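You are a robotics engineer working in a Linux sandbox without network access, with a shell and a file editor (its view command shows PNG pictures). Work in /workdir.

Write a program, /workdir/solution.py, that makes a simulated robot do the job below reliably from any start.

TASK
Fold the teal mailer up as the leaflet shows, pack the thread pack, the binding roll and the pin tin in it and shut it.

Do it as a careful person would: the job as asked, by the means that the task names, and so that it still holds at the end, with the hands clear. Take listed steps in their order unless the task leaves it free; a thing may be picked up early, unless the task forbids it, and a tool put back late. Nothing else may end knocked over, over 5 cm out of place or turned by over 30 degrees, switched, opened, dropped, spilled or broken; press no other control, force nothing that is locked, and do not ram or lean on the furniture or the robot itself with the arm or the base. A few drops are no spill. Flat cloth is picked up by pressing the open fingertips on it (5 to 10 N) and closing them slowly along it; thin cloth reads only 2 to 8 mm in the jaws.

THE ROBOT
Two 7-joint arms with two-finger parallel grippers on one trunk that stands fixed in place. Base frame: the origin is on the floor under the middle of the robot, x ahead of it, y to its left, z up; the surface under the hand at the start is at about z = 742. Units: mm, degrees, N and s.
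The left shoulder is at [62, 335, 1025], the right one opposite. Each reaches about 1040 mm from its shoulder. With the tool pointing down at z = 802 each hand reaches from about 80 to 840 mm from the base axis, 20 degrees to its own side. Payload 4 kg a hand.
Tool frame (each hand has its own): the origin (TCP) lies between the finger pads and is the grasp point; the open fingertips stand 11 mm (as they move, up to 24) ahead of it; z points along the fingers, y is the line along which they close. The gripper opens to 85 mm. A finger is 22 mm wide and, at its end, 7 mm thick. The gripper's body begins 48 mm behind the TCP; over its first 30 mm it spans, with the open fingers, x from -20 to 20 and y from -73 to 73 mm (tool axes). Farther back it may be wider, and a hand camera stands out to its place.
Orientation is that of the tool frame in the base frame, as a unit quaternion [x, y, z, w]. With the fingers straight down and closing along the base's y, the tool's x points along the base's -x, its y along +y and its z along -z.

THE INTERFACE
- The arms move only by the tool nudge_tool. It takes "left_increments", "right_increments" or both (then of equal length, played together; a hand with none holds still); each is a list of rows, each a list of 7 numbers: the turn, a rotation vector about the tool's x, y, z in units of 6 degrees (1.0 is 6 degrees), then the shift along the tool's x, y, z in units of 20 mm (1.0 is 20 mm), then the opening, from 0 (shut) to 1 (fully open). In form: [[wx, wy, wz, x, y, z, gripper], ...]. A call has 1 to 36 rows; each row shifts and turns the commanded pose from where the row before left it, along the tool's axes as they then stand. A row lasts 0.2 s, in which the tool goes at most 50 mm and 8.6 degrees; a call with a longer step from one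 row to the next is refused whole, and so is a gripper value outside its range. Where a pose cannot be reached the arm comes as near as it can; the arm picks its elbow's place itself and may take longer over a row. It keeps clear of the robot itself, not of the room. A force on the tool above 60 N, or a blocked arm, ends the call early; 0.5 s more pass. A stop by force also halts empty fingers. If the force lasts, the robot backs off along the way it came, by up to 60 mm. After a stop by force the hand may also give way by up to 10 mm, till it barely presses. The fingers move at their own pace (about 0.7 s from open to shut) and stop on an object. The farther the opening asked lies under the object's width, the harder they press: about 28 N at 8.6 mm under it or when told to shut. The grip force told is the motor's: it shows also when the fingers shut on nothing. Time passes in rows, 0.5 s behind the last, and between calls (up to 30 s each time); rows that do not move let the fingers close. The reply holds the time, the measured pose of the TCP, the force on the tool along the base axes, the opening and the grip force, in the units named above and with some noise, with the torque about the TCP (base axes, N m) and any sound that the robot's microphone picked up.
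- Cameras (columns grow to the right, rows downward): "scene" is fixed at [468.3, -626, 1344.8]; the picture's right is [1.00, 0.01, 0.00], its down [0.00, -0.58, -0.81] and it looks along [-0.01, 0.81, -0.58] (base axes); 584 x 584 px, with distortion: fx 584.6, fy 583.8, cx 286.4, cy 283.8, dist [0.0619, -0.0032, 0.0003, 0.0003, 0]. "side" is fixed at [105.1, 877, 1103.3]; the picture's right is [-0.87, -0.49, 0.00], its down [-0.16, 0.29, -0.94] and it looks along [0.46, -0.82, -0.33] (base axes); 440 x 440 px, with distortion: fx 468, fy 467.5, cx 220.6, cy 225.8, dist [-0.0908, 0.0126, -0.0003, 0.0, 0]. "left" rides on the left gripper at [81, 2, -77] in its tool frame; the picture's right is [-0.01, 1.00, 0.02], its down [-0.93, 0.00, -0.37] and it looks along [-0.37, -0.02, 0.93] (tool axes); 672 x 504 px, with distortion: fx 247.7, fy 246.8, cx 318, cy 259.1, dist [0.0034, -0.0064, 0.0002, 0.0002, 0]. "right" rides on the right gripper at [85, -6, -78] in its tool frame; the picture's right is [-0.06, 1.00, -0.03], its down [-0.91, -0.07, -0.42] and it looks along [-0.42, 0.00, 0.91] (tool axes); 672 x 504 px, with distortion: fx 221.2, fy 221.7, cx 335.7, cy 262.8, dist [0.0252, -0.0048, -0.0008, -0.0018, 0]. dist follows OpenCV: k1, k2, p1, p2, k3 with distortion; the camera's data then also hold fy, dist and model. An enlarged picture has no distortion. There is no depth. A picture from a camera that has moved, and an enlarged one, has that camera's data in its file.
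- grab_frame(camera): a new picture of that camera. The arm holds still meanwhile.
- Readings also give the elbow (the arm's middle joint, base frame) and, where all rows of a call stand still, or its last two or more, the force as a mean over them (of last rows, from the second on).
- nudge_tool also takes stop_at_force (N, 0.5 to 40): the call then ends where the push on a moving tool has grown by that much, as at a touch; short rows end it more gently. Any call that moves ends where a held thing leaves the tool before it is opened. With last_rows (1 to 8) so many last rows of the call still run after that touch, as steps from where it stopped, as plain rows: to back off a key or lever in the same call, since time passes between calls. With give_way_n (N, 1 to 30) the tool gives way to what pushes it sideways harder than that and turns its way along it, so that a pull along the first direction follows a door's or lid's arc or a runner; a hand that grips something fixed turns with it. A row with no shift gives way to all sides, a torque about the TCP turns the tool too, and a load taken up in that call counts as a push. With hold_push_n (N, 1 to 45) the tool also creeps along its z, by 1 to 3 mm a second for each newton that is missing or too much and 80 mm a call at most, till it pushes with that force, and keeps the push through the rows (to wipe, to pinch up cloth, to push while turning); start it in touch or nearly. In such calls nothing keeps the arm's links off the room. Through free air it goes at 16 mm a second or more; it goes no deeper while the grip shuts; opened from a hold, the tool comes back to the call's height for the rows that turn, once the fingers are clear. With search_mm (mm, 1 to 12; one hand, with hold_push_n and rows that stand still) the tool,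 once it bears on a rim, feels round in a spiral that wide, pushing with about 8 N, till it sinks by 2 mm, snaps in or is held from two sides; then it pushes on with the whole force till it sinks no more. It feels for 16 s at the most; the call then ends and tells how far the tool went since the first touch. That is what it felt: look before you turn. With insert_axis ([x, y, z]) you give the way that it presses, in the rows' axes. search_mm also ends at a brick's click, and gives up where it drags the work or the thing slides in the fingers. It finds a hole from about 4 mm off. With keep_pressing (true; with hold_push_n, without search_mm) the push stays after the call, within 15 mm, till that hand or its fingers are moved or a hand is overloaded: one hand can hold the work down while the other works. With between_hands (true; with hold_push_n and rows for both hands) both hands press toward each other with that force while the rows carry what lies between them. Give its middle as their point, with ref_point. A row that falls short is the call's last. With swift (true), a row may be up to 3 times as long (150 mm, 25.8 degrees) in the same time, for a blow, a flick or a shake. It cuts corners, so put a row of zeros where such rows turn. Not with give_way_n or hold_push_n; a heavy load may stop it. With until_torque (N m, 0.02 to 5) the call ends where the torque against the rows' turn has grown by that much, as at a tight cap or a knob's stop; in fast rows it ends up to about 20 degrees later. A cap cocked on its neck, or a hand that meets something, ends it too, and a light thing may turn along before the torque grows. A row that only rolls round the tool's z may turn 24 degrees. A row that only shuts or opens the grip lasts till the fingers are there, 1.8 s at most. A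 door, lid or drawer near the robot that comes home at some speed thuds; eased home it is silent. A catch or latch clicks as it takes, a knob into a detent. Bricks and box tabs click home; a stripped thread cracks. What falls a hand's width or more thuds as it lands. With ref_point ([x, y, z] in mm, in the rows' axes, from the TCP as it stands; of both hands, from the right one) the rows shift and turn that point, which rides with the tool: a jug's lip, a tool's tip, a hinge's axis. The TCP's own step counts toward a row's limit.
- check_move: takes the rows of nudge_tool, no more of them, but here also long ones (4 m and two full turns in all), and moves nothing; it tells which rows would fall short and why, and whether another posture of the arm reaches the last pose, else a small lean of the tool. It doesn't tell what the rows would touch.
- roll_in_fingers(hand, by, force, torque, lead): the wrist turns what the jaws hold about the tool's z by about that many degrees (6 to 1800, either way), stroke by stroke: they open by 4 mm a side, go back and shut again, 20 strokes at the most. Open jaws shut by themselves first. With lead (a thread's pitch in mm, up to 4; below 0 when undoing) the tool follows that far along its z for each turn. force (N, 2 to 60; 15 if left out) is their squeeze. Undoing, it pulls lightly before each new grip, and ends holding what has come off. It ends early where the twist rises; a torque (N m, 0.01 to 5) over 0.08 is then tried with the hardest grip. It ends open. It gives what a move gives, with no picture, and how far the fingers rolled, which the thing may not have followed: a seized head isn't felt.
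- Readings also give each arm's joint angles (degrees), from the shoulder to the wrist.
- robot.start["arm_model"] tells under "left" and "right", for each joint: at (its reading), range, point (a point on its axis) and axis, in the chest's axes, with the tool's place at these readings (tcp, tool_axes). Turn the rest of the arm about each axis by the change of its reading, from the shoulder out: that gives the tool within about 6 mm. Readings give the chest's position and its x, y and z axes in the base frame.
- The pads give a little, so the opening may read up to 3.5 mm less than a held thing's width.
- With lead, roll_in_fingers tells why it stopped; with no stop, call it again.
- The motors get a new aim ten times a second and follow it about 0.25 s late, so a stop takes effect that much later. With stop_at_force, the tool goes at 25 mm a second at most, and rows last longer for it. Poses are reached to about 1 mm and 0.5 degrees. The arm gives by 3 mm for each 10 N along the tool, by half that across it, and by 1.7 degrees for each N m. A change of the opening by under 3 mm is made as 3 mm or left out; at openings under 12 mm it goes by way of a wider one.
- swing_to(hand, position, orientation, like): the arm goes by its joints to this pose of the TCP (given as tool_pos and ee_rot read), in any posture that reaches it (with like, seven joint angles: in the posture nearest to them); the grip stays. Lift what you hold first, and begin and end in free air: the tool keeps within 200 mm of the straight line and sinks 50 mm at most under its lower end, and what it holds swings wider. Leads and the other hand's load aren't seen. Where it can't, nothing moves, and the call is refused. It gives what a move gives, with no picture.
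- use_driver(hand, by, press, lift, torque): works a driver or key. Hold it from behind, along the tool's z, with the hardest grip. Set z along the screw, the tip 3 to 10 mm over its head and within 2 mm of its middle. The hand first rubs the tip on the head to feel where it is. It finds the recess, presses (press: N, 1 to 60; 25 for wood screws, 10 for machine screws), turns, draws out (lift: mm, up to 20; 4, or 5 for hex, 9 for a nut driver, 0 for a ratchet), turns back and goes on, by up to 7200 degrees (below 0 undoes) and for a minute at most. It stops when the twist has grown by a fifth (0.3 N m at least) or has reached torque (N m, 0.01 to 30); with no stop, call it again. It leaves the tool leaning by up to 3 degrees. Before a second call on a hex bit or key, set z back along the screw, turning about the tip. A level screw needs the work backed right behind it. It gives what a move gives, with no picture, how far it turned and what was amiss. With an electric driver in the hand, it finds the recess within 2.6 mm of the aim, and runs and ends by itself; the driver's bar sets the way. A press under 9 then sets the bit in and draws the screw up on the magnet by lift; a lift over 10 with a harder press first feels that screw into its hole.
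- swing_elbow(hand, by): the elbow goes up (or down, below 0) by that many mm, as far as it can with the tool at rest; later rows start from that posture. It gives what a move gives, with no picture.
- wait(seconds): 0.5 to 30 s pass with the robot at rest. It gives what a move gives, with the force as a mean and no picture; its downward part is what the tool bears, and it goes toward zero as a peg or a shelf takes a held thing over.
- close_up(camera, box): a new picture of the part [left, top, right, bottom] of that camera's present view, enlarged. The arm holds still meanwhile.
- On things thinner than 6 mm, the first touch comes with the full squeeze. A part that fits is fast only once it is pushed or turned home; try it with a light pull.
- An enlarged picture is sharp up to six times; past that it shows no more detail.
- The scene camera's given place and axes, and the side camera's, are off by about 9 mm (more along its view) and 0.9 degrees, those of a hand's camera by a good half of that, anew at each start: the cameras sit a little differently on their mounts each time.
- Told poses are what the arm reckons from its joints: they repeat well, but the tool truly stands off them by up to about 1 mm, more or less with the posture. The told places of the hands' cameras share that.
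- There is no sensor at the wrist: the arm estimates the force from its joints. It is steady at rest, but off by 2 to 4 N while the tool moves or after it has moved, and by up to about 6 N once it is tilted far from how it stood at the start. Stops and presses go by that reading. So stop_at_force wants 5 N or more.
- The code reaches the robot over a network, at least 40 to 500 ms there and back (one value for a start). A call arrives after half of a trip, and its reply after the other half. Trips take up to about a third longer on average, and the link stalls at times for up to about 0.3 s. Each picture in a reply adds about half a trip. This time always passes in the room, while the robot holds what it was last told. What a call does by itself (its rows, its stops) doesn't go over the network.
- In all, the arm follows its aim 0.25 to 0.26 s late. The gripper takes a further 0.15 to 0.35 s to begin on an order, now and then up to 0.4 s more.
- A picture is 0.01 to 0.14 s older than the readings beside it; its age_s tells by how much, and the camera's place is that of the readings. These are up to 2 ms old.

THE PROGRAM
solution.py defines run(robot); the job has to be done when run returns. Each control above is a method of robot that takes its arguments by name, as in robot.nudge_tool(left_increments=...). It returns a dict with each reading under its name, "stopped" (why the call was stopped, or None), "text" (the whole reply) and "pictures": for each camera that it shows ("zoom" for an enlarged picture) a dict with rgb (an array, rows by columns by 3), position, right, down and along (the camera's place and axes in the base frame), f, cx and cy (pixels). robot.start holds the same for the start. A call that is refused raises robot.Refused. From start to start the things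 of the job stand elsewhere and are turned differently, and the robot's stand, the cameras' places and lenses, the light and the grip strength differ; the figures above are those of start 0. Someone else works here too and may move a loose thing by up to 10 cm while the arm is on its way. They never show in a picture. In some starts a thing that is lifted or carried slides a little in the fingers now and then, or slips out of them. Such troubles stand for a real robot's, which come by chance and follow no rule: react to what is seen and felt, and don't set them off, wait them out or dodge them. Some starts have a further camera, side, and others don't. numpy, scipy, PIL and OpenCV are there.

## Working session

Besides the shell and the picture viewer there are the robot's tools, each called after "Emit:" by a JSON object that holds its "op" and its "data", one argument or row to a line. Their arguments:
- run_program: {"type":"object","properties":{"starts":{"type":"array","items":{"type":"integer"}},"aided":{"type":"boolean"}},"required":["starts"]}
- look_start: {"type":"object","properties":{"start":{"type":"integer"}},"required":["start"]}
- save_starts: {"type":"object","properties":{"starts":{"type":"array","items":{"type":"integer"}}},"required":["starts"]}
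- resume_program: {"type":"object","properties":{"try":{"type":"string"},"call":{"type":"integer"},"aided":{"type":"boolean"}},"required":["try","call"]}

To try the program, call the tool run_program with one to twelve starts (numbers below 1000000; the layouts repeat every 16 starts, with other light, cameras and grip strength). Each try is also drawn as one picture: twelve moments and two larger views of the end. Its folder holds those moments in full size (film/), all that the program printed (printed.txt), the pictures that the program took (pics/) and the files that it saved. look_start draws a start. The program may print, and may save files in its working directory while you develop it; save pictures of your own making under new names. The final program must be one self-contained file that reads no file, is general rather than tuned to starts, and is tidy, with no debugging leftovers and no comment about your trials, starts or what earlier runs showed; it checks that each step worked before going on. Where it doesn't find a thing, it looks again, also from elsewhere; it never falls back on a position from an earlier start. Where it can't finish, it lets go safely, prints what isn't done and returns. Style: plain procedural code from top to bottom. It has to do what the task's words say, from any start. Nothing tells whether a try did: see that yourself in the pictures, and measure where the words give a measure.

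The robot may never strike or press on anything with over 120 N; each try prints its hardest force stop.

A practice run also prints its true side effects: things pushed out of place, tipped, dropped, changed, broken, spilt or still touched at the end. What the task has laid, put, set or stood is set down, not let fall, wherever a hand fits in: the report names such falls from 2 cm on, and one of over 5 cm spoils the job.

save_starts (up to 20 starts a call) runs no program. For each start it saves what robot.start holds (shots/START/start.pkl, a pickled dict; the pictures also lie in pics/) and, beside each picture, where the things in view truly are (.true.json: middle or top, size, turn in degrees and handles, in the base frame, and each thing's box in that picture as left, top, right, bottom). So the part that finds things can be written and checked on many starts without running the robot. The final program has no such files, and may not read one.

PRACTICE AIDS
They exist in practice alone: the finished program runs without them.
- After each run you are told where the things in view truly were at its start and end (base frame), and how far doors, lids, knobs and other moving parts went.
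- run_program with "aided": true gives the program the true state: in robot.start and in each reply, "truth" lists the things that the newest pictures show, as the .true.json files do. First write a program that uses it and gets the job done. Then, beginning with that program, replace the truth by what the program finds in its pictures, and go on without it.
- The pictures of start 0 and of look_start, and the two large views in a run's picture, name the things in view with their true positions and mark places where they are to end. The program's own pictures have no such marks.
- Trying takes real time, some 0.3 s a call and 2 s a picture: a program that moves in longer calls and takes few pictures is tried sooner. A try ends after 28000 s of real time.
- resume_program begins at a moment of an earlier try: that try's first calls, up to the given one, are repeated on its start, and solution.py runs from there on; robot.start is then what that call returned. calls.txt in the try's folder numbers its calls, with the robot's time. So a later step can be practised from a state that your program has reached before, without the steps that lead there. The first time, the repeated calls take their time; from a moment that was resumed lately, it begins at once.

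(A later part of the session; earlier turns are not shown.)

```bash
cd /workdir && cat src/c_fold.py && cat dev_t.py && cat mk
```

```text
# ---------------------------------------------------------------- holding the mailer

def press_down(hand, spot, turn, depth, height):
    """Pin the board to the table with both open fingertips, coming from `height` above it."""
    touch = tips_at((*spot, 2 * HALF + finger_extent(turn, Z)), turn, 85)
    along = turn.apply(Z)
    inward = -Z - 0.45 * along[2] * along * vec(1, 1, 0)  # the arm gives most along the tool
    travel(**{hand: [shifted(touch, height * Z), shifted(touch, 10 * Z)]})
    free, job.holder = push_on(hand), hand
    move(step=5, **{hand: [touch, shifted(touch, depth * inward)]})
    if push_on(hand) - free < 10:
        raise Trouble('the board is not pinned down')


def lift_off(hand, height):
    move(**{hand: [shifted(job.told[hand], about(Z, -box.yaw).apply(measured(hand)[0] - job.told[hand][0]) + up * Z)
                   for up in (0, 8, height)]})


def press_on(hand, spot, turn, force):
    """Press on the top of the box with the shut fingertips, and tell at what height they bore on it."""
    travel(**{hand: [tips_at((*spot, z), turn) for z in (120, 100, 85, 72)]})
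    free = push_on(hand)
    for z in np.arange(64, 49, -2.5):
        move(step=5, **{hand: [tips_at((*spot, z), turn)]})
        if push_on(hand) - free > force:
            break
    height = z + (measured(hand)[0] - job.told[hand][0])[2] - finger_extent(turn, Z)
    lift_off(hand, 50)
    return height


def pinch_board(hand, waypoint, opening, what):
    """Bring the open jaws round a single panel and shut them on it."""
    job.holder = hand
    move(**{hand: [shifted(waypoint, width=opening)] + [shifted(waypoint, width=0)] * 3})
    if not 1 < job.readings[hand + '_width'] < 7:
        raise Trouble(f'the {what} is not in the jaws')


def front_grip(hand, height=29, width=0, lean=0):
    """The waypoint with the front wall between the pads; the wall leans outward by `lean`."""
    return tips_at((-59 - height * sin(lean), SIDE[hand] * 62, HALF + height * cos(lean)),
                   attitude(hand, -lean, lean_to_reach(hand, (-110, SIDE[hand] * 62, 105)), 90), width)


def grip_front_wall(hand, lean=0):
    travel(**{hand: [front_grip(hand, 105, 60, lean)]})
    pinch_board(hand, front_grip(hand, lean=lean), 60, 'front wall')


def release_front_wall(hand, lean=0):
    set_jaws(hand, 50)
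    move(**{hand: [front_grip(hand, 90, 50, lean)]})


# ---------------------------------------------------------------- front and back wall

def on_wall(angle, inset=14):
    """Where, out from its crease and up, a fingertip bears on a wall that stands at `angle`."""
    if angle < 90:
        return 59.5 * cos(angle) + HALF * sin(angle), HALF + 59.5 * sin(angle) - inset
    return (59.5 - inset) * cos(angle) + HALF * sin(angle), HALF + (59.5 - inset) * sin(angle) - HALF * cos(angle)


def front_pad(out, up, width):
    return tips_at((-59 - out, -50, up), attitude('right', -6, 0, 90), width, pad=-U)


def pin_behind(spot, lean, depth):
    """Pin the blank with the left hand, leaning toward the lid and swung so that its arm passes by the right one."""
    turn = about(Z, max(0, bearing(box.origin - SHOULDER['left']) + 28 - box.yaw)) * attitude('left', lean, 0, 0)
    above = tips_at((*spot, 120), turn, 85)
    for waypoint in (between(job.told['left'], above, 0.6), above):
        travel(left=[waypoint])
        set_elbow('left', ELBOW_HEIGHT['left'] - 30)  # it rises on the way
    press_down('left', spot, turn, depth, 60)
    check_place()


def table_in_front():
    """Feel whether the table reaches far enough beyond the front wall's edge for a fingertip to stand on."""
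    travel(right=[front_pad(77, 80, 0), front_pad(77, 10, 0)])
    found = feel_toward('right', front_pad(77, -10, 0), 6) > 5
    travel(right=[front_pad(77, 80, 0), lookout('right')])
    return found


def draw_blank_back():
    """Slide the flat blank away from the table's edge."""
    pin_behind((14, -30), 32, 18)
    before = measured('left')[0]
    move(step=6, left=[shifted(job.told['left'], 28 * U)])
    box.origin[:2] += (measured('left')[0] - before)[:2]
    lift_off('left', 90)
    find_mailer([])
    job.work_place = choose_work_place()


def start_front_wall(attempt):
    """Push a pad against the edge of the flat front wall and lift it by that edge."""
    for _ in range(4):
        if table_in_front():
            break
        draw_blank_back()
    else:
        raise Trouble('there is no table to be felt in front of the blank')
    pin_behind((14, -30), 32, 18)
    travel(right=[front_pad(67.5, 80, 51), front_pad(67.5, 12, 51)])
    free, down = push_on('right', -U), 7 + attempt % 2
    move(right=[front_pad(67.5, 4, 51)] + [front_pad(out, -down, 51) for out in (66.5, 60.5, 54)])
    for push in range(12, 25, 3):
        move(right=[front_pad(59.5 - push, -down, 51)])
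        if push_on('right', -U) - free > 11.5 + attempt:
            break
    path = [(59.5 * cos(a) - np.interp(a, [20, 60], [push, push / 2]), 59.5 * sin(a) - np.interp(a, [0, 45], [0, 4]))
            for a in (0, 4, 8, 12, 16, 22, 30, 38, 46, 54, 62)]
    move(right=[front_pad(out, up, 51) for out, up in path + [(36, 47), (52, 32), (68, 20), (72, 70)]])
    lift_off('left', 90)


def fold_front_wall(attempt):
    """Fold the front wall far over, so that it springs back to nearly upright."""
    pin_behind((120, -25), 25, 14)
    first = np.clip(box.fold['front'] - 6, 22, 60)
    angles = np.r_[np.arange(first, 155, 10), 165 + 2 * attempt]
    path = [front_pad(*on_wall(a, np.interp(a, [15, 60, 90], [13, 11, 14])), 34) for a in angles]
    travel(right=[shifted(path[0], (-10, 0, 70)), shifted(path[0], (-10, 0, 2))])
    move(right=path)
    move(right=[front_pad(*on_wall(a), 34) for a in np.linspace(160, 60, 8)] + [front_pad(32, 90, 34)])
    lift_off('left', 90)


def under_wing(angle, slews, v=92, lift=0):
    """The left jaw round the left wing, with the lid at `angle`.

    `slews` swing the hand toward the lid's end: so far with the lid flat, and so far with it folded over.
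    """
    normal = vec(-sin(angle), 0, cos(angle))
    slew = np.interp(angle, [20, 120], slews)
    along = -vec(sin(62) * sin(slew), sin(62) * cos(slew), cos(62))
    point = vec(59 + 118 * cos(angle), v, 118 * sin(angle)) + (lift + np.interp(angle, [0, 30], [9, 0])) * normal
    return tips_at(point, pointing(along, np.cross(normal, along)), 54, pad=-normal)


def pin_right_flap():
    turns = [about(Z, slew) * attitude('right', 0, out, 90) for out in (35, 27) for slew in (0, 10, 20, 28)]
    turn = easiest('right', turns, lambda t: [tips_at((0, -190, z), t, 85) for z in (0, 60)])
    travel(right=[tips_at((-20, -190, 110), turn, 85)])
    press_down('right', (0, -190), turn, 15, 60)


def raise_back_wall(attempt):
    """Tip the blank by its front wall, slip a finger under the left wing and swing the lid up by it."""
    low = easiest('left', range(0, -41, -5), lambda s: [under_wing(0, (s, s), 165, 80)])
    slews = easiest('left', [(low, s) for s in range(0, 66, 5)],
                    lambda s: [under_wing(a, s) for a in range(0, 136, 15)])
    grip_front_wall('right', lean=8)
    check_place('front', 'back')
    first, tip = max(0, box.fold['back'] - 12), max(0, 8.5 + 0.5 * attempt - 0.7 * box.fold['back'])
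    travel(left=[under_wing(first, slews, 165, 80), under_wing(first, slews, 160, 40), under_wing(first, slews, 152)])
    tipped = [swung(job.told['right'], (0, -160, 0), U, tip * share) for share in (0.35, 0.6, 1)]
    move(right=tipped)
    move(left=[under_wing(first, slews, 125), under_wing(first, slews)])
    move(right=tipped[::-1])
    release_front_wall('right', lean=8)
    turn = about(Z, -0.6 * max(0, box.yaw)) * attitude('right', -15, lean_to_reach('right', (-95, -20, 120)), 180)
    press_down('right', (-12, -20), turn, 12, 120)
    move(left=[under_wing(a, slews) for a in np.linspace(first + 10, 100, 10)])
    move(left=[under_wing(a, slews) for a in range(85, 24, -10)])
    lift_off('right', 100)
    pin_right_flap()
    move(left=[under_wing(a, slews) for a in range(35, 136, 10)])
    move(left=[under_wing(a, slews) for a in range(125, 50, -10)] + [under_wing(55, slews, 180)])
    lift_off('right', 100)


def behind(out, up, v=40):
    return tips_at((70 + out, v, up), attitude('left', 15, 15, 0))


def can_reach_behind():
    return at_work_place() or strain('left', [behind(110, 110, 215), behind(125, 50, 130)]) == 0


def fold_back_wall(attempt):
    """Fold the back wall far over from behind, so that it springs back to nearly upright."""
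    pin_right_flap()
    check_place()
    approach = [behind(110, 110, 215), behind(125, 50, 130), behind(125, 46)]
    path = [behind(out, 46) for out in (70, 45, 25)]
    path += [behind(*on_wall(a, 13.5)) for a in np.linspace(80, 166 + 2 * attempt, 9)]
    travel(left=approach)
    move(left=path)
    move(left=(approach + path)[::-1])
    lift_off('right', 100)


def slide_mailer(attempt):
    """Slide the mailer by its front wall to the work place."""
    lean = 0 if box.rolled else 8
    grip_front_wall('right', lean)
    check_place('front')
    x, y, yaw = job.work_place
    if 'right' in box.rolled:
        y = BEST_PLACE[1]  # no flap needs room beside the tray any more
    goal = swung(job.told['right'], (0, 0, 0), Z, yaw - box.yaw)
    move(step=15, right=[shifted(goal, to_box(vec(x, y, box.origin[2])))])
    box.origin[:2], box.yaw = (x, y), yaw
    release_front_wall('right', lean)


def choose_work_place(yaw=11):
    """A place where both arms reach all round the mailer and its right flap keeps off the tray.

    It lies within the depth of the flat blank, and so clear of the table's edge and of the leaflet.
    """
    depths = to_base([(u, side * v, 0) for u, v in ((-115, 130), (-55, 220), (282, 72)) for side in (1, -1)])[:, 0]
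    flap_end = about(Z, yaw).apply([(u, -224, 0) for u in range(-60, 61, 30)])[:, :2]
    things = np.array([thing.middle[:2] for thing in job.things.values()])

    def cost(place):
        room = np.linalg.norm((place + flap_end)[:, None] - things, axis=2).min()
        outside = max(0, depths.min() + 65 - place[0], place[0] + 215 - depths.max())
        return np.linalg.norm(place - BEST_PLACE) + 5 * max(0, 125 - room) + 10 * outside

    return (*min((vec(x, y) for x in range(400, 461, 5) for y in range(200, 281, 5)), key=cost), yaw)


def at_work_place():
    return np.linalg.norm(box.origin[:2] - job.work_place[:2]) < 25 and abs(box.yaw - job.work_place[2]) < 6


# ---------------------------------------------------------------- ears and side walls

def on_ear(hand, end, angle):
    """The shut fingertips behind an ear that stands at `angle`; `end` is 1 at the back, -1 at the front."""
    side = SIDE[hand]
    turn = attitude(hand, -5 * end, 48, 180)
    wall = about(end * V, 90 - box.fold['back' if end > 0 else 'front'])
    along, normal = wall.apply([(-end * sin(angle), side * cos(angle), 0), (-end * cos(angle), -side * sin(angle), 0)])
    crease = vec(end * 59, side * 94.6, 0) + wall.apply(17 * Z)
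    u, v, z = crease + 44 * along - (HALF + finger_extent(turn, normal)) * normal
    return tips_at((u, v, max(z, 15)), turn)


def fold_ears(hand, attempt):
    """Fold the two ears of one side far in, while the other hand holds the front wall."""
    side = SIDE[hand]
    grip_front_wall(OTHER[hand])
    check_place('front')
    for end, name in ((1, hand + ' back ear'), (-1, hand + ' front ear')):
        if box.fold[name] > EAR_IN:
            continue
        peak = 169 + 2 * attempt
        turn = attitude(hand, -5 * end, 48, 180)
        travel(**{hand: [tips_at((end * 120, side * 195, 100), turn), tips_at((end * 120, side * 165, 30), turn)]})
        move(**{hand: [on_ear(hand, end, a) for a in np.r_[-42, np.linspace(-15, peak, 14)]]})
        move(**{hand: [on_ear(hand, end, a) for a in np.linspace(peak, 70, 7)]
                + [tips_at((end * 5, side * 160, 60), turn), tips_at((0, side * 190, 100), turn)]})
    release_front_wall(OTHER[hand])


def inner_pad(hand, v, z, out, width=0):
    """The pad that is nearer to the mailer's middle at (v, z) on the hand's own side."""
    return tips_at((0, SIDE[hand] * v, z), attitude(hand, -5, out, 180), width, pad=-SIDE[hand] * V)


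def outer_pad(hand, v, z, out, width):
    return tips_at((0, SIDE[hand] * v, z), attitude(hand, -5, out, 180), width, pad=SIDE[hand] * V)


def raise_side_flap(hand):
    """Bring the outer wall upright and the inner wall over the ears. The other hand holds the front wall."""
    side, holder = SIDE[hand], OTHER[hand]
    angle = box.fold[hand + ' outer']
    if box.fold[hand + ' top'] + box.fold[hand + ' inner'] > 45:
        path = [outer_pad(hand, 98 + 50 * cos(a) + HALF, 50 * sin(a), min(55, 122 - a), 30)
                for a in np.linspace(max(angle, 40) - 15, 90, 6)]
        travel(**{hand: [shifted(path[0], (0, side * 50, 70)), shifted(path[0], (0, side * 30, 15))]})
        move(**{hand: path + [outer_pad(hand, 100, 52, 0, 37)]})
        return
    if angle < 25:
        travel(**{hand: [inner_pad(hand, 240, 90, 48), inner_pad(hand, 235, 31, 48)]})
        tipped = [swung(job.told[holder], (0, -side * 165, 0), U, side * a) for a in (0, 2.5, 5, 7.5)]
        move(**{holder: tipped})
        move(**{hand: [inner_pad(hand, 220, 31, 48), inner_pad(hand, 203, 31, 48)]})
        move(**{holder: tipped[::-1]})
    else:
        travel(**{hand: [inner_pad(hand, 240, 90, 48), inner_pad(hand, 230, 40, 48)]})
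    path = [inner_pad(hand, 98 + (110 - a / 9) * cos(a) + 8 * sin(a), (110 - a / 9) * sin(a),
                      np.interp(a, [50, 90], [48, 16])) for a in range(20, 91, 10)]
    path += [inner_pad(hand, v, z, 16, width) for v, z, width in ((95, 97, 10), (82, 88, 25), (72, 77, 44), (66, 67, 54))]
    move(**{hand: path})


def on_ears(hand, front, back, above):
    """A fingertip on the slanted edge of each of the hand's ears, with the front and back wall at these angles."""
    fore, aft = (vec(end * (59 - out * sin(a) + up * cos(a)), SIDE[hand] * 97, HALF + out * cos(a) + up * sin(a))
                 for end, a, out, up in ((-1, front, 42, 48.3), (1, back, 36, 51.7)))
    turn = attitude(hand, -bearing((aft - fore)[::2]), 2, 90)
    return tips_at((fore + aft) / 2 + above * Z, turn, np.linalg.norm(aft - fore) - 14)


def square_walls(hand):
    """Draw the front and the back wall upright by their ears; a side wall only rolls over them within a few degrees."""
    move(**{hand: [front_grip(hand, lean=lean) for lean in (4, 8)]})
    release_front_wall(hand, lean=8)
    travel(**{hand: [on_ears(hand, 80, box.fold['back'], 25)]})
    check_place('front', 'back')
    first = vec(box.fold['front'], box.fold['back'])
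    travel(**{hand: [on_ears(hand, *first, 6)] * 2})
    move(**{hand: [on_ears(hand, *first, -8)]})
    move(**{hand: [on_ears(hand, *angles, -8) for angles in np.linspace(first, (86.5, 86), 8)]})


def roll_inner_wall(hand):
    """Wipe the inner wall down with one finger and draw its lower edge to the outer wall.

    The hand leans outward, so that the wall's push keeps the jointed fingertip straight.
    """
    free = push_on(hand)
    for poses in (((53, 16, 54), (50, 16, 48), (45, 16, 43), (35, 16, 43)), ((25, 16, 39), (16, 13, 36))):
        move(**{hand: [inner_pad(hand, 66, *pose) for pose in poses]})
        if push_on(hand) - free > 15:
            raise Trouble('the inner wall does not roll in')
    move(**{hand: [inner_pad(hand, 100 - width, z, out, width) for width, z, out in
                   ((30, 13, 9), (27, 12, 6), (24, 12, 5), (21, 12, 4), (18, 12, 4), (15, 12.5, 4), (10.5, 14, 2))]})


def astride(hand, width, inward=0, z=16):
    """The jaws round the double side wall, with the hand leaning `inward` about the middle of its pads."""
    return tips_at((0, SIDE[hand] * (94.6 + 18 * sin(inward)), z - inward / 5), attitude(hand, -5, -inward, 180), width)


def seat_tabs(hand, attempt):
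    """Pinch the double wall and lean the shut jaws inward, so that the inner pad drags the tabs into their slots."""
    holder = OTHER[hand]
    for z in (16, 19, 22):  # jaws that stall on the slanting inner wall pinch again, a little higher
        move(**{hand: [astride(hand, 0, z=z)] * 3})
        if not 13 <= job.readings[hand + '_width'] < 26:
            break
    if not 6 < job.readings[hand + '_width'] < 13:
        raise Trouble('the inner wall does not close up')
    set_jaws(holder, max(28, job.told[holder][2]))
    lift_off(holder, 70)
    travel(**{holder: [lookout(holder)]})
    move(**{hand: [astride(hand, 0, inward) for inward in np.linspace(0, 19 + 2 * attempt, 6)]})
    set_jaws(hand, 32)
    travel(**{hand: [astride(hand, 32)]})


def fold_side(hand, attempt):
    """Fold one side wall up, roll it over the ears and set its tabs in their slots."""
    holder, job.clicks = OTHER[hand], 0
    grip_front_wall(holder)
    check_place('front')
    raise_side_flap(hand)
    box.fold.update({hand + ' outer': 90, hand + ' top': 40, hand + ' inner': 45})
    if holder not in box.rolled:
        square_walls(holder)
    roll_inner_wall(hand)
    seat_tabs(hand, attempt)
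    may_spring_open = not job.clicks
    if may_spring_open:
        grip_front_wall(holder, lean=2)
    travel(**{hand: [astride(hand, 32, z=90)]})
    if may_spring_open:
        release_front_wall(holder, lean=2)


def press_tabs(hand, attempt):
    """Press on the top of a side wall till its tabs are fully home."""
    height = press_on(hand, (-5, SIDE[hand] * 92), attitude(hand, -5, 0, 180), 13 + 3 * attempt)
    if job.clicks or height < 63.5:
        job.pressed.add(hand)


TRIM={2012:{'left': [0.977, 4.182, -0.646, 0.7, 0.138, 0.343], 'right': [1.683, 6.139, -2.945, -0.238, -0.261, -0.104]},
2004:{'left': [-2.561, -7.088, 0.697, 0.336, 0.593, 0.214], 'right': [-1.977, -1.604, -0.22, -0.056, 0.255, -0.182]},
1024:{'left': [4.064, 6.701, 3.97, -0.135, -0.157, 0.113], 'right': [3.378, 2.126, 2.444, 0.075, 0.457, 0.003]}}
def look():
    for c in ('left','right'):note(job.robot.grab_frame(camera=c))
    o,y,f=true_state();R=job.readings;tb=lambda p:about(Z,-y).apply(p-o)
    log('LOOK',o,round(y,1),{SHORT[k]:round(float(v)) for k,v in f.items() if v>3})
    for h in HANDS:t=measured(h);log('   ',h,'tips',tb(t[0]+t[1].apply(Z*tips_ahead(R[h+'_width']))),'w',R[h+'_width'],'g',R[h+'_finger_force'],'f',about(Z,-y).apply(R[h+'_contact_force']))
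def begin(robot,n):
    dev_init(robot);job.leeway=6
    for c in HANDS:note(robot.grab_frame(camera=c))
    box.origin,box.yaw,box.fold=true_state();box.rolled={h for h in HANDS if box.fold[h+' outer']>82 and box.fold[h+' top']+box.fold[h+' inner']>160}
    use_vision();job.trim={h:vec(*v) for h,v in TRIM[n].items()}
def snaps(*fns):
    m0=move
    def m1(step=35,**p):
        f=sys._getframe(1).f_code.co_name
        for k in D.age:D.age[k]+=1
        D.hands=list(p)
        try:_move(step=step,**p)
        finally:
            if f in fns:note(job.robot.grab_frame(camera=list(p)[0]))
            rep(f[:12])
    globals().update(move=m1)
#!/bin/bash
# mk ['dev code' [extra files]]: builds solution.py; without argument the final program
cat src/*.py > solution.py
if [ -n "$1" ]; then c="$1"; shift; cat dev_truth.py "$@" >> solution.py; printf 'def run(robot):\n    job.robot=robot\n    try:\n        %s\n    except Exception:log(traceback.format_exc())\n' "$c" >> solution.py; fi
python3 -m py_compile solution.py
```

```bash
cd /workdir && cat src/a_head.py && cat src/b0_model.py
```

```text
"""Fold the teal mailer, pack the binding roll, the pin tin and the thread pack in it, and shut it.

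Lengths are in mm, angles in degrees. Places on the mailer are given in its own frame:
the origin is on the table under the middle of its floor, u runs toward the lid,
v to the left and z up. A waypoint is (TCP, rotation, opening) in the base frame.
"""
import re
from contextlib import suppress
from functools import partial
from itertools import product
from types import SimpleNamespace

import cv2
import numpy as np
from scipy.optimize import least_squares
from scipy.spatial import ConvexHull
from scipy.spatial.transform import Rotation

U, V, Z = np.eye(3)
HANDS = ('left', 'right')
SIDE = {'left': 1, 'right': -1}
OTHER = {'left': 'right', 'right': 'left'}
SHOULDER = {'left': np.array([62, 335, 1025.0]), 'right': np.array([62, -335, 1025.0])}
REACH = 710  # from the shoulder to the wrist
WRIST = 310  # from the wrist to the TCP
POSTURE = {'left': [-82, 55, -78, 83, 2, 90, 98], 'right': [-51, 41, -83, 112, -14, 39, 77]}
ELBOW_HEIGHT = {'left': 1160, 'right': 1240}
BEST_PLACE = (430, 220)  # where both arms reach the mailer best
HALF = 1.35  # half the thickness of the board
EAR_IN = 80  # how far an ear has to stay folded for the side wall to roll over it
TRIES = 5
TEAL = 0.15  # how much a pixel of the mailer lacks red at least
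TRIM_LEEWAY = (1, 1, 1, 0.1, 0.1, 0.1)  # how readily a fit shifts and turns a hand's camera
COARSE = 3  # silhouettes are compared at every third pixel

job = SimpleNamespace()  # the robot, its last readings and the poses it was last told
box = SimpleNamespace()  # the mailer as last seen: origin, yaw and the angle of each crease


class Trouble(Exception):
    """A step cannot go on as planned."""


def vec(*values):
    return np.array(values, float)


def cos(degrees):
    return np.cos(np.radians(degrees))


def sin(degrees):
    return np.sin(np.radians(degrees))


def unit(vectors):
    return vectors / (np.linalg.norm(vectors, axis=-1, keepdims=True) + 1e-12)


def about(axis, degrees):
    return Rotation.from_rotvec(axis * np.radians(degrees))


def bearing(direction):
    return np.degrees(np.arctan2(direction[1], direction[0]))


def to_base(points):
    return box.origin + about(Z, box.yaw).apply(points)


def to_box(points):
    return about(Z, -box.yaw).apply(points - box.origin)


# ---------------------------------------------------------------- moving the hands

def note(reply):
    """Keep the readings of a reply and count the clicks that it heard."""
    job.readings.update(reply)
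    job.clicks += sum(line.count('click') for line in reply['text'].splitlines() if 'heard' in line)
    return reply


def measured(hand):
    return (vec(*job.readings[hand + '_tool_pos']), Rotation.from_quat(job.readings[hand + '_ee_rot']),
            job.told[hand][2])


def push_on(hand, direction=Z):
    """The force on a hand along a direction of the mailer's frame."""
    return about(Z, box.yaw).apply(direction) @ job.readings[hand + '_contact_force']


def tips_ahead(width):
    """How far the fingertips stand ahead of the TCP at this opening."""
    return np.sqrt(57.5 ** 2 - (width / 2 - 5.5) ** 2) - 33


def pointing(along, camera_side):
    z = unit(along)
    x = unit(camera_side - z * (z @ camera_side))
    return Rotation.from_matrix(np.c_[x, np.cross(z, x), z])


def attitude(hand, back, out, spin):
    """A hand that leans toward the lid by `back` and to its own side by `out`.

    Its camera faces the lid at spin 0, the other hand at spin 90 and the front at spin 180.
    """
    up = unit(vec(np.tan(np.radians(back)), SIDE[hand] * np.tan(np.radians(out)), 1))
    lean = about(unit(np.cross(Z, up)), np.degrees(np.arccos(min(1, up[2]))))
    return lean * about(Z, -SIDE[hand] * spin) * about(U, 180)


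def tips_at(point, turn, width=0, pad=None):
    """The waypoint with the fingertips' middle at a point of the mailer's frame.

    With `pad`, the tip of the pad that lies in that direction is put there instead.
    """
    offset = vec(0, 0 if pad is None else np.sign(turn.apply(V) @ pad) * width / 2, tips_ahead(width))
    return to_base(vec(*point) - turn.apply(offset)), about(Z, box.yaw) * turn, width


def finger_extent(turn, direction):
    """How far the shut fingertips reach from their middle in a direction."""
    return np.abs(turn.inv().apply(direction)) @ vec(11, 7, 0)


def shifted(waypoint, by=(0, 0, 0), width=None):
    tcp, turn, old_width = waypoint
    return tcp + about(Z, box.yaw).apply(vec(*by)), turn, old_width if width is None else width


def swung(waypoint, pivot, axis, degrees):
    """A waypoint turned about a line of the mailer's frame."""
    turn, centre = about(about(Z, box.yaw).apply(axis), degrees), to_base(vec(*pivot))
    return centre + turn.apply(waypoint[0] - centre), turn * waypoint[1], waypoint[2]


def strain(hand, waypoints):
    """By how much the wrist would come too near to the shoulder, too far from it or too far across."""
    wrists = np.array([tcp - turn.apply(WRIST * Z) for tcp, turn, _ in waypoints])
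    spans = np.linalg.norm(wrists - SHOULDER[hand], axis=1)
    return max(0, 275 - spans.min(), spans.max() - REACH, np.max(-SIDE[hand] * wrists[:, 1]) - 175)


def easiest(hand, options, path_of):
    """The first of the options whose path strains the arm least."""
    return min(options, key=lambda option: strain(hand, path_of(option)))


def lean_to_reach(hand, point):
    return easiest(hand, range(0, 31, 3), lambda out: [tips_at(point, attitude(hand, 0, out, 0))])


def row_between(a, b):
    turn = np.degrees((a[1].inv() * b[1]).as_rotvec()) / 6
    shift = a[1].inv().apply(b[0] - a[0]) / 20
    return [float(x) for x in (*turn, *shift, np.clip(b[2] / 85, 0, 1))]


def between(a, b, share):
    turn = Rotation.from_rotvec((a[1].inv() * b[1]).as_rotvec() * share)
    return a[0] + (b[0] - a[0]) * share, a[1] * turn, a[2] + (b[2] - a[2]) * share


def apart(a, b):
    return np.linalg.norm(a[0] - b[0]), np.degrees((a[1].inv() * b[1]).magnitude())


def move(step=35, **paths):
    """Take one hand or both through their waypoints, by at most `step` mm a row."""
    goals = [{**job.told, **dict(zip(paths, poses))} for poses in zip(*paths.values())]
    hands, hitches = list(paths), 0
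    while goals:
        rows = [dict(job.told)]
        for goal in goals:
            last = rows[-1]
            count = int(np.ceil(max(1, np.max([apart(last[hand], goal[hand]) for hand in HANDS] / vec(step, 8)))))
            rows += [{hand: between(last[hand], goal[hand], (k + 1) / count) for hand in HANDS} for k in range(count)]
        rows, goals = rows[:37], rows[37:]
        reply = note(job.robot.nudge_tool(**{
            hand + '_increments': [row_between(a[hand], b[hand]) for a, b in zip(rows, rows[1:])] for hand in hands}))
        job.told.update(rows[-1])
        if reply['stopped'] or 'out of reach' in reply['text']:
            hands = HANDS if reply['stopped'] else hands  # a stop also slackens the hand that holds the work
            job.told.update({hand: measured(hand) for hand in hands})
            gaps = [max(sum(apart(job.told[hand], row[hand])) for hand in paths) for row in rows]
            hitches += 1
            # Card that springs out from between the pads ends a call, but does no harm.
            short = np.array(re.findall(r'short by ([\d.]+) mm and ([\d.]+)', reply['text']), float)
            harmless = 'left the tool' in reply['text'] or (not reply['stopped'] and (short < 6).all())
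            if not harmless or hitches > 5:
                raise Trouble(reply['stopped'] or 'a hand could not reach')
            if reply['stopped']:
                goals = rows[int(np.argmin(gaps)):] + goals


def travel(**paths):
    """Move through free air, and make sure that the hands stand where they were sent."""
    for _ in range(3):
        move(**paths)
        paths = {hand: path[-1:] for hand, path in paths.items()
                 if (apart(measured(hand), path[-1]) > vec(2, 1)).any()}
        if not paths:
            return
        job.told.update({hand: measured(hand) for hand in paths})


def set_jaws(hand, width):
    move(**{hand: [shifted(job.told[hand], width=width)] * 3})


def feel_toward(hand, waypoint, force):
    """Go slowly to a waypoint, or till the hand meets something; tells how far short it stopped."""
    count = int(np.clip(apart(job.told[hand], waypoint)[0] / 5, 1, 36))
    poses = [between(job.told[hand], waypoint, k / count) for k in range(count + 1)]
    rows = [row_between(a, b) for a, b in zip(poses, poses[1:])]
    reply = note(job.robot.nudge_tool(stop_at_force=force, **{hand + '_increments': rows}))
    job.told[hand] = measured(hand) if reply['stopped'] else waypoint
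    return apart(job.told[hand], waypoint)[0]


def lookout(hand, away=230, height=170, out=52, spin=90):
    """A waypoint, clear of the mailer, from which a hand's camera sees all of it."""
    place = vec(max(box.origin[0] - 20, 400), box.origin[1] + SIDE[hand] * away, box.origin[2] + height)
    return place, attitude(hand, 0, out, spin), 85


def set_elbow(hand, height):
    by = height - job.readings[hand + '_elbow'][2]
    if abs(by) > 15:
        with suppress(job.robot.Refused):
            note(job.robot.swing_elbow(hand=hand, by=float(by)))


def take_posture():
    """Swing both arms, high over the table, into a posture with the elbows out and the wrists unwound."""
    waiting = list(HANDS)
    for away in (260, 300, 360):
        for hand in tuple(waiting):
            tcp, turn, _ = lookout(hand, away, 310)
            with suppress(job.robot.Refused):
                reply = note(job.robot.swing_to(hand=hand, position=tcp.tolist(),
                                                orientation=turn.as_quat().tolist(), like=POSTURE[hand]))
                job.told[hand] = measured(hand)
                if not reply['stopped']:
                    waiting.remove(hand)


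def clear_hands():
    """Bring both hands to their lookouts, with the elbows out, which leaves the wrists room to turn."""
    for _ in range(2):
        travel(**{hand: [lookout(hand)] for hand in HANDS})
        for hand in HANDS:
            set_elbow(hand, ELBOW_HEIGHT[hand])
        if all(job.readings[hand + '_joint angles'][2] < 0 for hand in HANDS):
            return
        take_posture()


def let_go():
    """Set down what is carried, open the hands and draw them back and up."""
    if job.carrying:
        feel_toward('right', shifted(job.told['right'], -110 * Z), 6)
        job.carrying = False
    for hand in (OTHER[job.holder], job.holder):
        job.told[hand] = tcp, turn, width = measured(hand)
        back = tcp - turn.apply(70 * Z), turn, min(85, width + 20)
        for path in ([(tcp, *back[1:])] * 3, [back], [shifted(back, max(0, 250 - to_box(back[0])[2]) * Z)]):
            with suppress(Trouble):
                move(**{hand: path})


# ---------------------------------------------------------------- what the things look like

def arc(u, v, radius, start, end, count=5):
    return [(u + radius * cos(a), v + radius * sin(a)) for a in np.linspace(start, end, count)]


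def mirrored(half):
    return half + [(u, -v) for u, v in half[::-1]]


def blank_panels():
    """The blank's panels: the panel each hangs on, a point and the axis of its crease, and its flat outline."""
    panels = {
        'floor': (None, (0, 0), Z, mirrored([(-59, 98), (59, 98)])),
        'front': ('floor', (-59, 0), V, mirrored(arc(-118, 0, 11, 15, 90, 3) + [(-118, 95), (-59, 95)])),
        'back': ('floor', (59, 0), -V, mirrored([(59, 95), (118, 95)])),
        'lid': ('back', (118, 0), -V, mirrored([(118, 87), (232.5, 87)])),
        'tuck': ('lid', (232.5, 0), -V, mirrored([(232.5, 83)] + arc(263.5, 61, 22, 90, 0))),
    }
    ear = [(62, 94.6), (62, 145), (66, 149.8), (100, 149.8), (114, 124.8), (116, 94.6)]
    wing = [(120.5, 87), (122, 95), (128, 106), (140, 119), (160, 132.6), (172, 136.8), (208.5, 136.8), (226, 87)]
    for hand, side in SIDE.items():
        for name, parent, outline in (
                ('front ear', 'front', [(-u, v) for u, v in ear[::-1]]),
                ('back ear', 'back', ear),
                ('outer', 'floor', [(-59, 98), (-60.3, 106), (-60.3, 157), (60.3, 157), (60.3, 106), (59, 98)]),
                ('top', hand + ' outer', [(-56, 157), (-56, 163.8), (56, 163.8), (56, 157)]),
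                ('inner', hand + ' top', [(-56, 163.8), (-53.5, 221), (53.5, 221), (56, 163.8)]),
                ('wing', 'lid', wing)):
            panels[f'{hand} {name}'] = (parent, (0, side * outline[0][1]), side * U,
                                        [(u, side * v) for u, v in outline[::side]])
    return panels


def blank_arrays():
    """The panels as arrays, with points all along their rims. A rim is cut where no panel goes on beyond it."""
    parents, pivots, axes, outlines = zip(*PANELS.values())
    panels, rim, outward = [], [], []
    for panel, outline in enumerate(outlines):
        corners = np.c_[outline, np.zeros(len(outline))]
        winding = np.sign(cv2.contourArea(np.float32(outline), oriented=True))
        for a, b in zip(corners, np.roll(corners, -1, axis=0)):
            count = int(np.linalg.norm(b - a) / 7) + 1
            panels += [panel] * count
            rim += [a + (b - a) * (k + 0.5) / count for k in range(count)]
            outward += [winding * np.cross(unit(b - a), Z)] * count
    hulls = [ConvexHull(outline).equations for outline in outlines]
    beyond = np.array(rim) + 0.7 * np.array(outward) + Z
    return SimpleNamespace(
        parents=[list(PANELS).index(parent) for parent in parents[1:]], pivots=np.c_[pivots, np.zeros(len(pivots))],
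        axes=np.array(axes), hulls=hulls, panels=np.array(panels), splits=np.flatnonzero(np.diff(panels)) + 1,
        rim=np.array(rim), outward=np.array(outward),
        is_cut=~np.any([(beyond @ sides.T < 0).all(axis=1) for sides in hulls], axis=0))


PANELS = blank_panels()
BLANK = blank_arrays()
CREASES = list(PANELS)[1:]
STATE = ['x', 'y', 'z', 'yaw'] + CREASES

# Per thing: its hues, its usual size and the radius of its corners, the side of the box
# that it goes to, and how far the hand that holds it leans.
THINGS = {
    'pin tin': SimpleNamespace(hues=(-10, 22), size=vec(62, 40, 20), radius=6, side=-1, lean=6),
    'thread pack': SimpleNamespace(hues=(34, 62), size=vec(85, 42, 28), radius=1, side=1, lean=6),
    'binding roll': SimpleNamespace(hues=(-60, -10), size=vec(50, 50, 30), radius=99, side=0, lean=0),
}


def thing_corners(thing):
    """Points round the top and the bottom of a thing: an upright prism with rounded corners."""
    radius = min(thing.radius, thing.size[1] / 2)
    spokes = np.array(arc(0, 0, 1, 7.5, 352.5, 24))
    rim = np.sign(spokes) * (thing.size[:2] / 2 - radius) + radius * spokes
    faces = [np.c_[rim, np.full(len(rim), up * thing.size[2] / 2)] for up in (1, -1)]
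    return thing.middle + about(Z, thing.yaw).apply(np.vstack(faces))
```

```bash
cd /workdir && ls -d tries/*2004* runs/*2004* */*2004* 2>/dev/null; cat dev_truth.py | head -120; cat pk
```

```text
runs/062_start2004
runs/062_start2004
shots/2004
# ---- dev: logging, recording, truth instead of vision
import builtins,pickle,sys,traceback
np.set_printoptions(precision=1,suppress=True,linewidth=200)
LONG={'front':'front wall','back':'back wall','lid':'lid','tuck':'tuck flap'}
for _h in HANDS:LONG.update({_h+' front ear':_h+' front ear',_h+' back ear':_h+' back ear',_h+' outer':_h+' outer wall',_h+' top':_h+' wall top',_h+' inner':_h+' inner wall',_h+' wing':_h+' lid wing'})
SHORT={k:(k[0].upper() if k in('front','back') else k if ' ' not in k else ''.join(w[0] for w in k.split())) for k in LONG}
D=SimpleNamespace(T={},age={},shown={},stage='',n=0,rec=False,verbose=True,hands=HANDS,views=[],watch=0,calls=0)
LOCAL=lambda:type(job.robot).__name__=='Sim'
def log(*a):
    if not D.verbose:return
    if LOCAL():return builtins.print(*a)
    with open('log.txt','a') as f: builtins.print(*a,file=f)
def print(*a):
    log('>>',*a)
    if not LOCAL():builtins.print(*a)
_note=note
def note(r):
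    D.calls+=1
    for h in HANDS:
        q=r.get(h+'_joint angles')
        if q is not None and not LOCAL():
            with open('joints.txt','a') as f:builtins.print(D.calls,D.stage.replace(' ','_') or '-',h,*q,file=f)
            if max(abs(q[0]),abs(q[2]),abs(q[4]),abs(q[6]))>172 or abs(q[1])>105 or not 8<q[3]<142 or abs(q[5])>114:log('   LIMIT',h,np.round(q))
    for t in r.get('truth',[]):D.T[t['name']]=t;D.age[t['name']]=0
    for t in r.get('truth',[]):
        if t['name'].endswith(' ear') and 'axis' in t and 'teal mailer' in D.T:
            a=about(Z,-D.T['teal mailer']['yaw']-90).apply(t['axis']);k='front' if 'front' in t['name'] else 'back';n=f'teal mailer {k} wall'
            if abs(a[2])>0.2 and D.age.get(n,1):
                a*=np.sign(a[2]);D.T[n]={'now':np.degrees(np.arctan2(a[2],a[0]*(1 if k=='back' else -1)))};D.age[n]=0.5
    extra=[l for l in r['text'].split('\n') if l and not l.startswith(('clock','left_','right_','chest','stops so far','left joints','right joints','picture','Picture'))]
    if extra and not r.get('pictures'): log('   !',[e.replace('hand out of reach, approached as far as the arm can','OOR')[:130] for e in extra])
    return _note(r)
def true_state():
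    t=D.T['teal mailer'];a=[(bearing(q['axis'])-t['yaw']+45)%90-45 for n,q in D.T.items() if 'axis' in q and D.age[n]==0 and abs(q['axis'][2])<0.02 and 'wall' in n]
    return vec(*t['centre'][:2],t['foot_top_z'][0]),t['yaw']+90+(np.mean(a) if a else 0),{k:D.T.get('teal mailer '+n,{}).get('now',0) for k,n in LONG.items()}
def rep(tag=''):
    now={}
    if 'teal mailer' in D.T:o,yaw,f=true_state();now={SHORT[k]:v for k,v in f.items()};now.update(x=o[0],y=o[1],yaw=yaw,tilt=D.T['teal mailer'].get('tilt',0))
    ch={k:v for k,v in now.items() if abs(v-D.shown.get(k,0))>1.9};D.shown.update(ch);i=lambda v:','.join(f'{x:.0f}' for x in v+0.01);R=job.readings
    s=[f"{h[0]}[{i(to_box(measured(h)[0]+measured(h)[1].apply(Z*tips_ahead(R[h+'_width']))))}] f[{i(about(Z,-box.yaw).apply(R[h+'_contact_force']))}] w{R[h+'_width']:.0f}" for h in D.hands if ch or np.linalg.norm(R[h+'_contact_force'])>8]
    if s:log(tag,f"t{R['clock']:.0f}",*s[:1 if len(s)==1 else 0],'|',*[f'{k}={v:.0f}' for k,v in ch.items()])
_move=move
def move(step=35,**paths):
    for k in D.age:D.age[k]+=1
    f=sys._getframe(1);D.hands=list(paths)
    try:_move(step=step,**paths)
    finally:
        if f.f_code.co_name!='travel' and D.watch and not LOCAL():note(job.robot.wait(seconds=0.5))
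        rep(f.f_code.co_name[:12])
_carry_out=carry_out
def carry_out(action,moved,is_done):
    def act(attempt):
        D.stage=getattr(action,'func',action).__name__+''.join(' '+a for a in getattr(action,'args',()))
        log('==',D.stage,attempt,'call',D.calls)
        if hasattr(job.robot,'stage'):job.robot.stage=D.stage
        action(attempt)
    _carry_out(act,moved,is_done)
def raw_view(hand):
    if LOCAL() or not D.rec:return None
    p=dict(note(job.robot.grab_frame(camera=hand))['pictures'][hand]);p['png']=cv2.imencode('.png',p.pop('rgb'))[1]
    return dict(hand=hand,pic=p,st={k:v for k,v in job.readings.items() if k not in('pictures','truth','arm_model')})
def record(fn,args,views):
    if LOCAL():return
    note(job.robot.wait(seconds=0.5))
    if D.rec:D.n+=1;pickle.dump(dict(fn=fn,args=args,stage=D.stage,views=views,T=D.T,age=D.age,state=true_state(),prior=(box.origin,box.yaw,box.fold)),open(f'rec{D.n:02d}.pkl','wb'))
def true_locate(moved=(),least_quality=0,fn='locate',views=None):
    record(fn,moved,views or [raw_view(h) for h in HANDS]);box.origin,box.yaw,box.fold=true_state();box.rolled={h for h in HANDS if box.fold[h+' outer']>82 and box.fold[h+' top']+box.fold[h+' inner']>160};rep(fn)
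def true_thing(name,views,near=None,radius=1e9):
    if views is not D.views:record('thing',(name,near,radius),views);D.views=views
    t=D.T.get(name)
    if not t or near is not None and np.linalg.norm((t['centre']-near)[:2])>radius:return False
    job.things[name]=SimpleNamespace(middle=vec(*t['centre']),yaw=t['yaw'],size=vec(*t['size']));log('thing',name,to_box(vec(*t['centre'])),round(t['yaw']-box.yaw)%180,t['size'],t.get('tilt'),'age',D.age[name]);return True
def true_still(name,view):
    record('still',(name,),[view]);return np.linalg.norm(D.T[name]['centre']-job.things[name].middle)<4
def use_truth():
    globals().update(locate=true_locate,take_view=raw_view,find_blank=partial(true_locate,fn='find_blank'),calibrate=lambda v:true_locate(fn='calibrate',views=v),find_thing=true_thing,still_there=true_still)
def use_vision(aided=True):
    G=globals();tv,lo,ft,stl,ca,fq=take_view,locate,find_thing,still_there,calibrate,fit_quality;D.last=[]
    def tv2(hand):
        v=tv(hand);p=dict(job.readings['pictures'][hand]);p['png']=cv2.imencode('.png',p.pop('rgb'))[1]
        v.raw=dict(hand=hand,pic=p,st={k:x for k,x in job.readings.items() if k not in('pictures','truth','arm_model')});D.last=D.last[-1:]+[v];return v
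    def rec(fn,args,views):
        if aided:record(fn,args,[v.raw for v in views])
        else:D.n+=1;pickle.dump(dict(fn=fn,args=args,stage=D.stage,views=[v.raw for v in views],trim=job.trim,rolled=box.rolled,prior=(box.origin,box.yaw,box.fold)),open(f'urec{D.n:02d}.pkl','wb'))
    def fq2(*a):D.q=fq(*a);return D.q
    def show(p):
        s=box_state();N=STATE[:4]+[SHORT[k] for k in CREASES];t=s
        if aided:o,y,f=true_state();t=np.r_[o,y,[f[k] if D.age.get('teal mailer '+LONG[k],9)<1 else box.fold[k] for k in CREASES]]
        log(f'  see{D.n} q{D.q:.2f}',*[f'{n}={a:.0f}'+(f'({a-c:+.0f})' if abs(a-c)>tol else '') for n,a,b,c,tol in zip(N,s,p,t,[1.9]*4+[2.9]*4+[6]*12) if abs(a-b)>2.5 or abs(a-c)>tol*1.5])
    def lo2(m,**kw):
        p=box_state()
        for k in D.age:D.age[k]+=1
        try:lo(m,**kw)
        finally:rec('locate',m,D.last);show(p)
    def ca2(views):
        ok=ca(views);rec('calibrate' if len(views)>2 else 'find_blank',(),views)
        if len(views)>2:show(box_state()*0)
        return ok
    def ft2(name,views,near,radius):
        ok=ft(name,views,near,radius)
        if views[0] is not D.views:rec('thing',(name,near,radius),views);D.views=views[0]
        if ok and len(views)>1:t=job.things[name];log(f'  thing{D.n}',name,to_box(t.middle).round(),t.size.round(),f'm{t.misfit:.1f}',t.middle-D.T[name]['centre'] if name in D.T else '')
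        elif not ok and radius>100:log(f'  thing{D.n}',name,'NOT FOUND')
        return ok
    def stl2(name,view):
        ok=stl(name,view);rec('still',(name,),[view])
        if not ok:log('  NOT still there')
        return ok
    G.update(take_view=tv2,locate=lo2,find_thing=ft2,still_there=stl2,calibrate=ca2,fit_quality=fq2);D.rec=True
def dev_init(robot):
    job.robot=robot;job.readings={};job.clicks=0;job.pressed=set();job.pinch=12;job.holder='left';job.lid_pressed=False;job.packed=set();job.things={};job.carrying=False;job.trim={h:np.zeros(6) for h in HANDS}
    v=D.verbose;D.verbose=0;note(robot.start);note(robot.wait(seconds=0.5));D.verbose=v
    job.told={h:(0,0,round(job.readings[h+'_width'])) for h in HANDS};job.told={h:measured(h) for h in HANDS}
    if LOCAL():job.told={h:(v[0],v[1],v[2]*85) for h,v in robot.cmd.items()}
    box.origin,box.yaw,box.fold=true_state();box.rolled={h for h in HANDS if box.fold[h+' outer']>82 and box.fold[h+' top']+box.fold[h+' inner']>160};job.work_place=(*box.origin[:2],box.yaw)
def do(first,last=None):
    S=[n for n,*_ in list_steps()];a=[i for i,n in enumerate(S) if first in n][0];b=[i for i,n in enumerate(S) if (last or first) in n][0]
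    for i,(n,*s) in enumerate(list_steps()):
        if a<=i<=b:carry_out(*s)
_run=run
#!/bin/bash
# pk [n]: log of last run + its last n hand pictures -> pics/a.jpg
d=runs/$(ls runs | tail -1); cut -c1-${W:-190} $d/log.txt
python3 -c "
from recs import *
F=[f for f in sorted(glob.glob('$d/pics/*.png')) if 'left' in f or 'right' in f][-${1:-2}:]
if F:montage([cv2.imread(f)[...,::-1] for f in F],2,${2:-600})"
```

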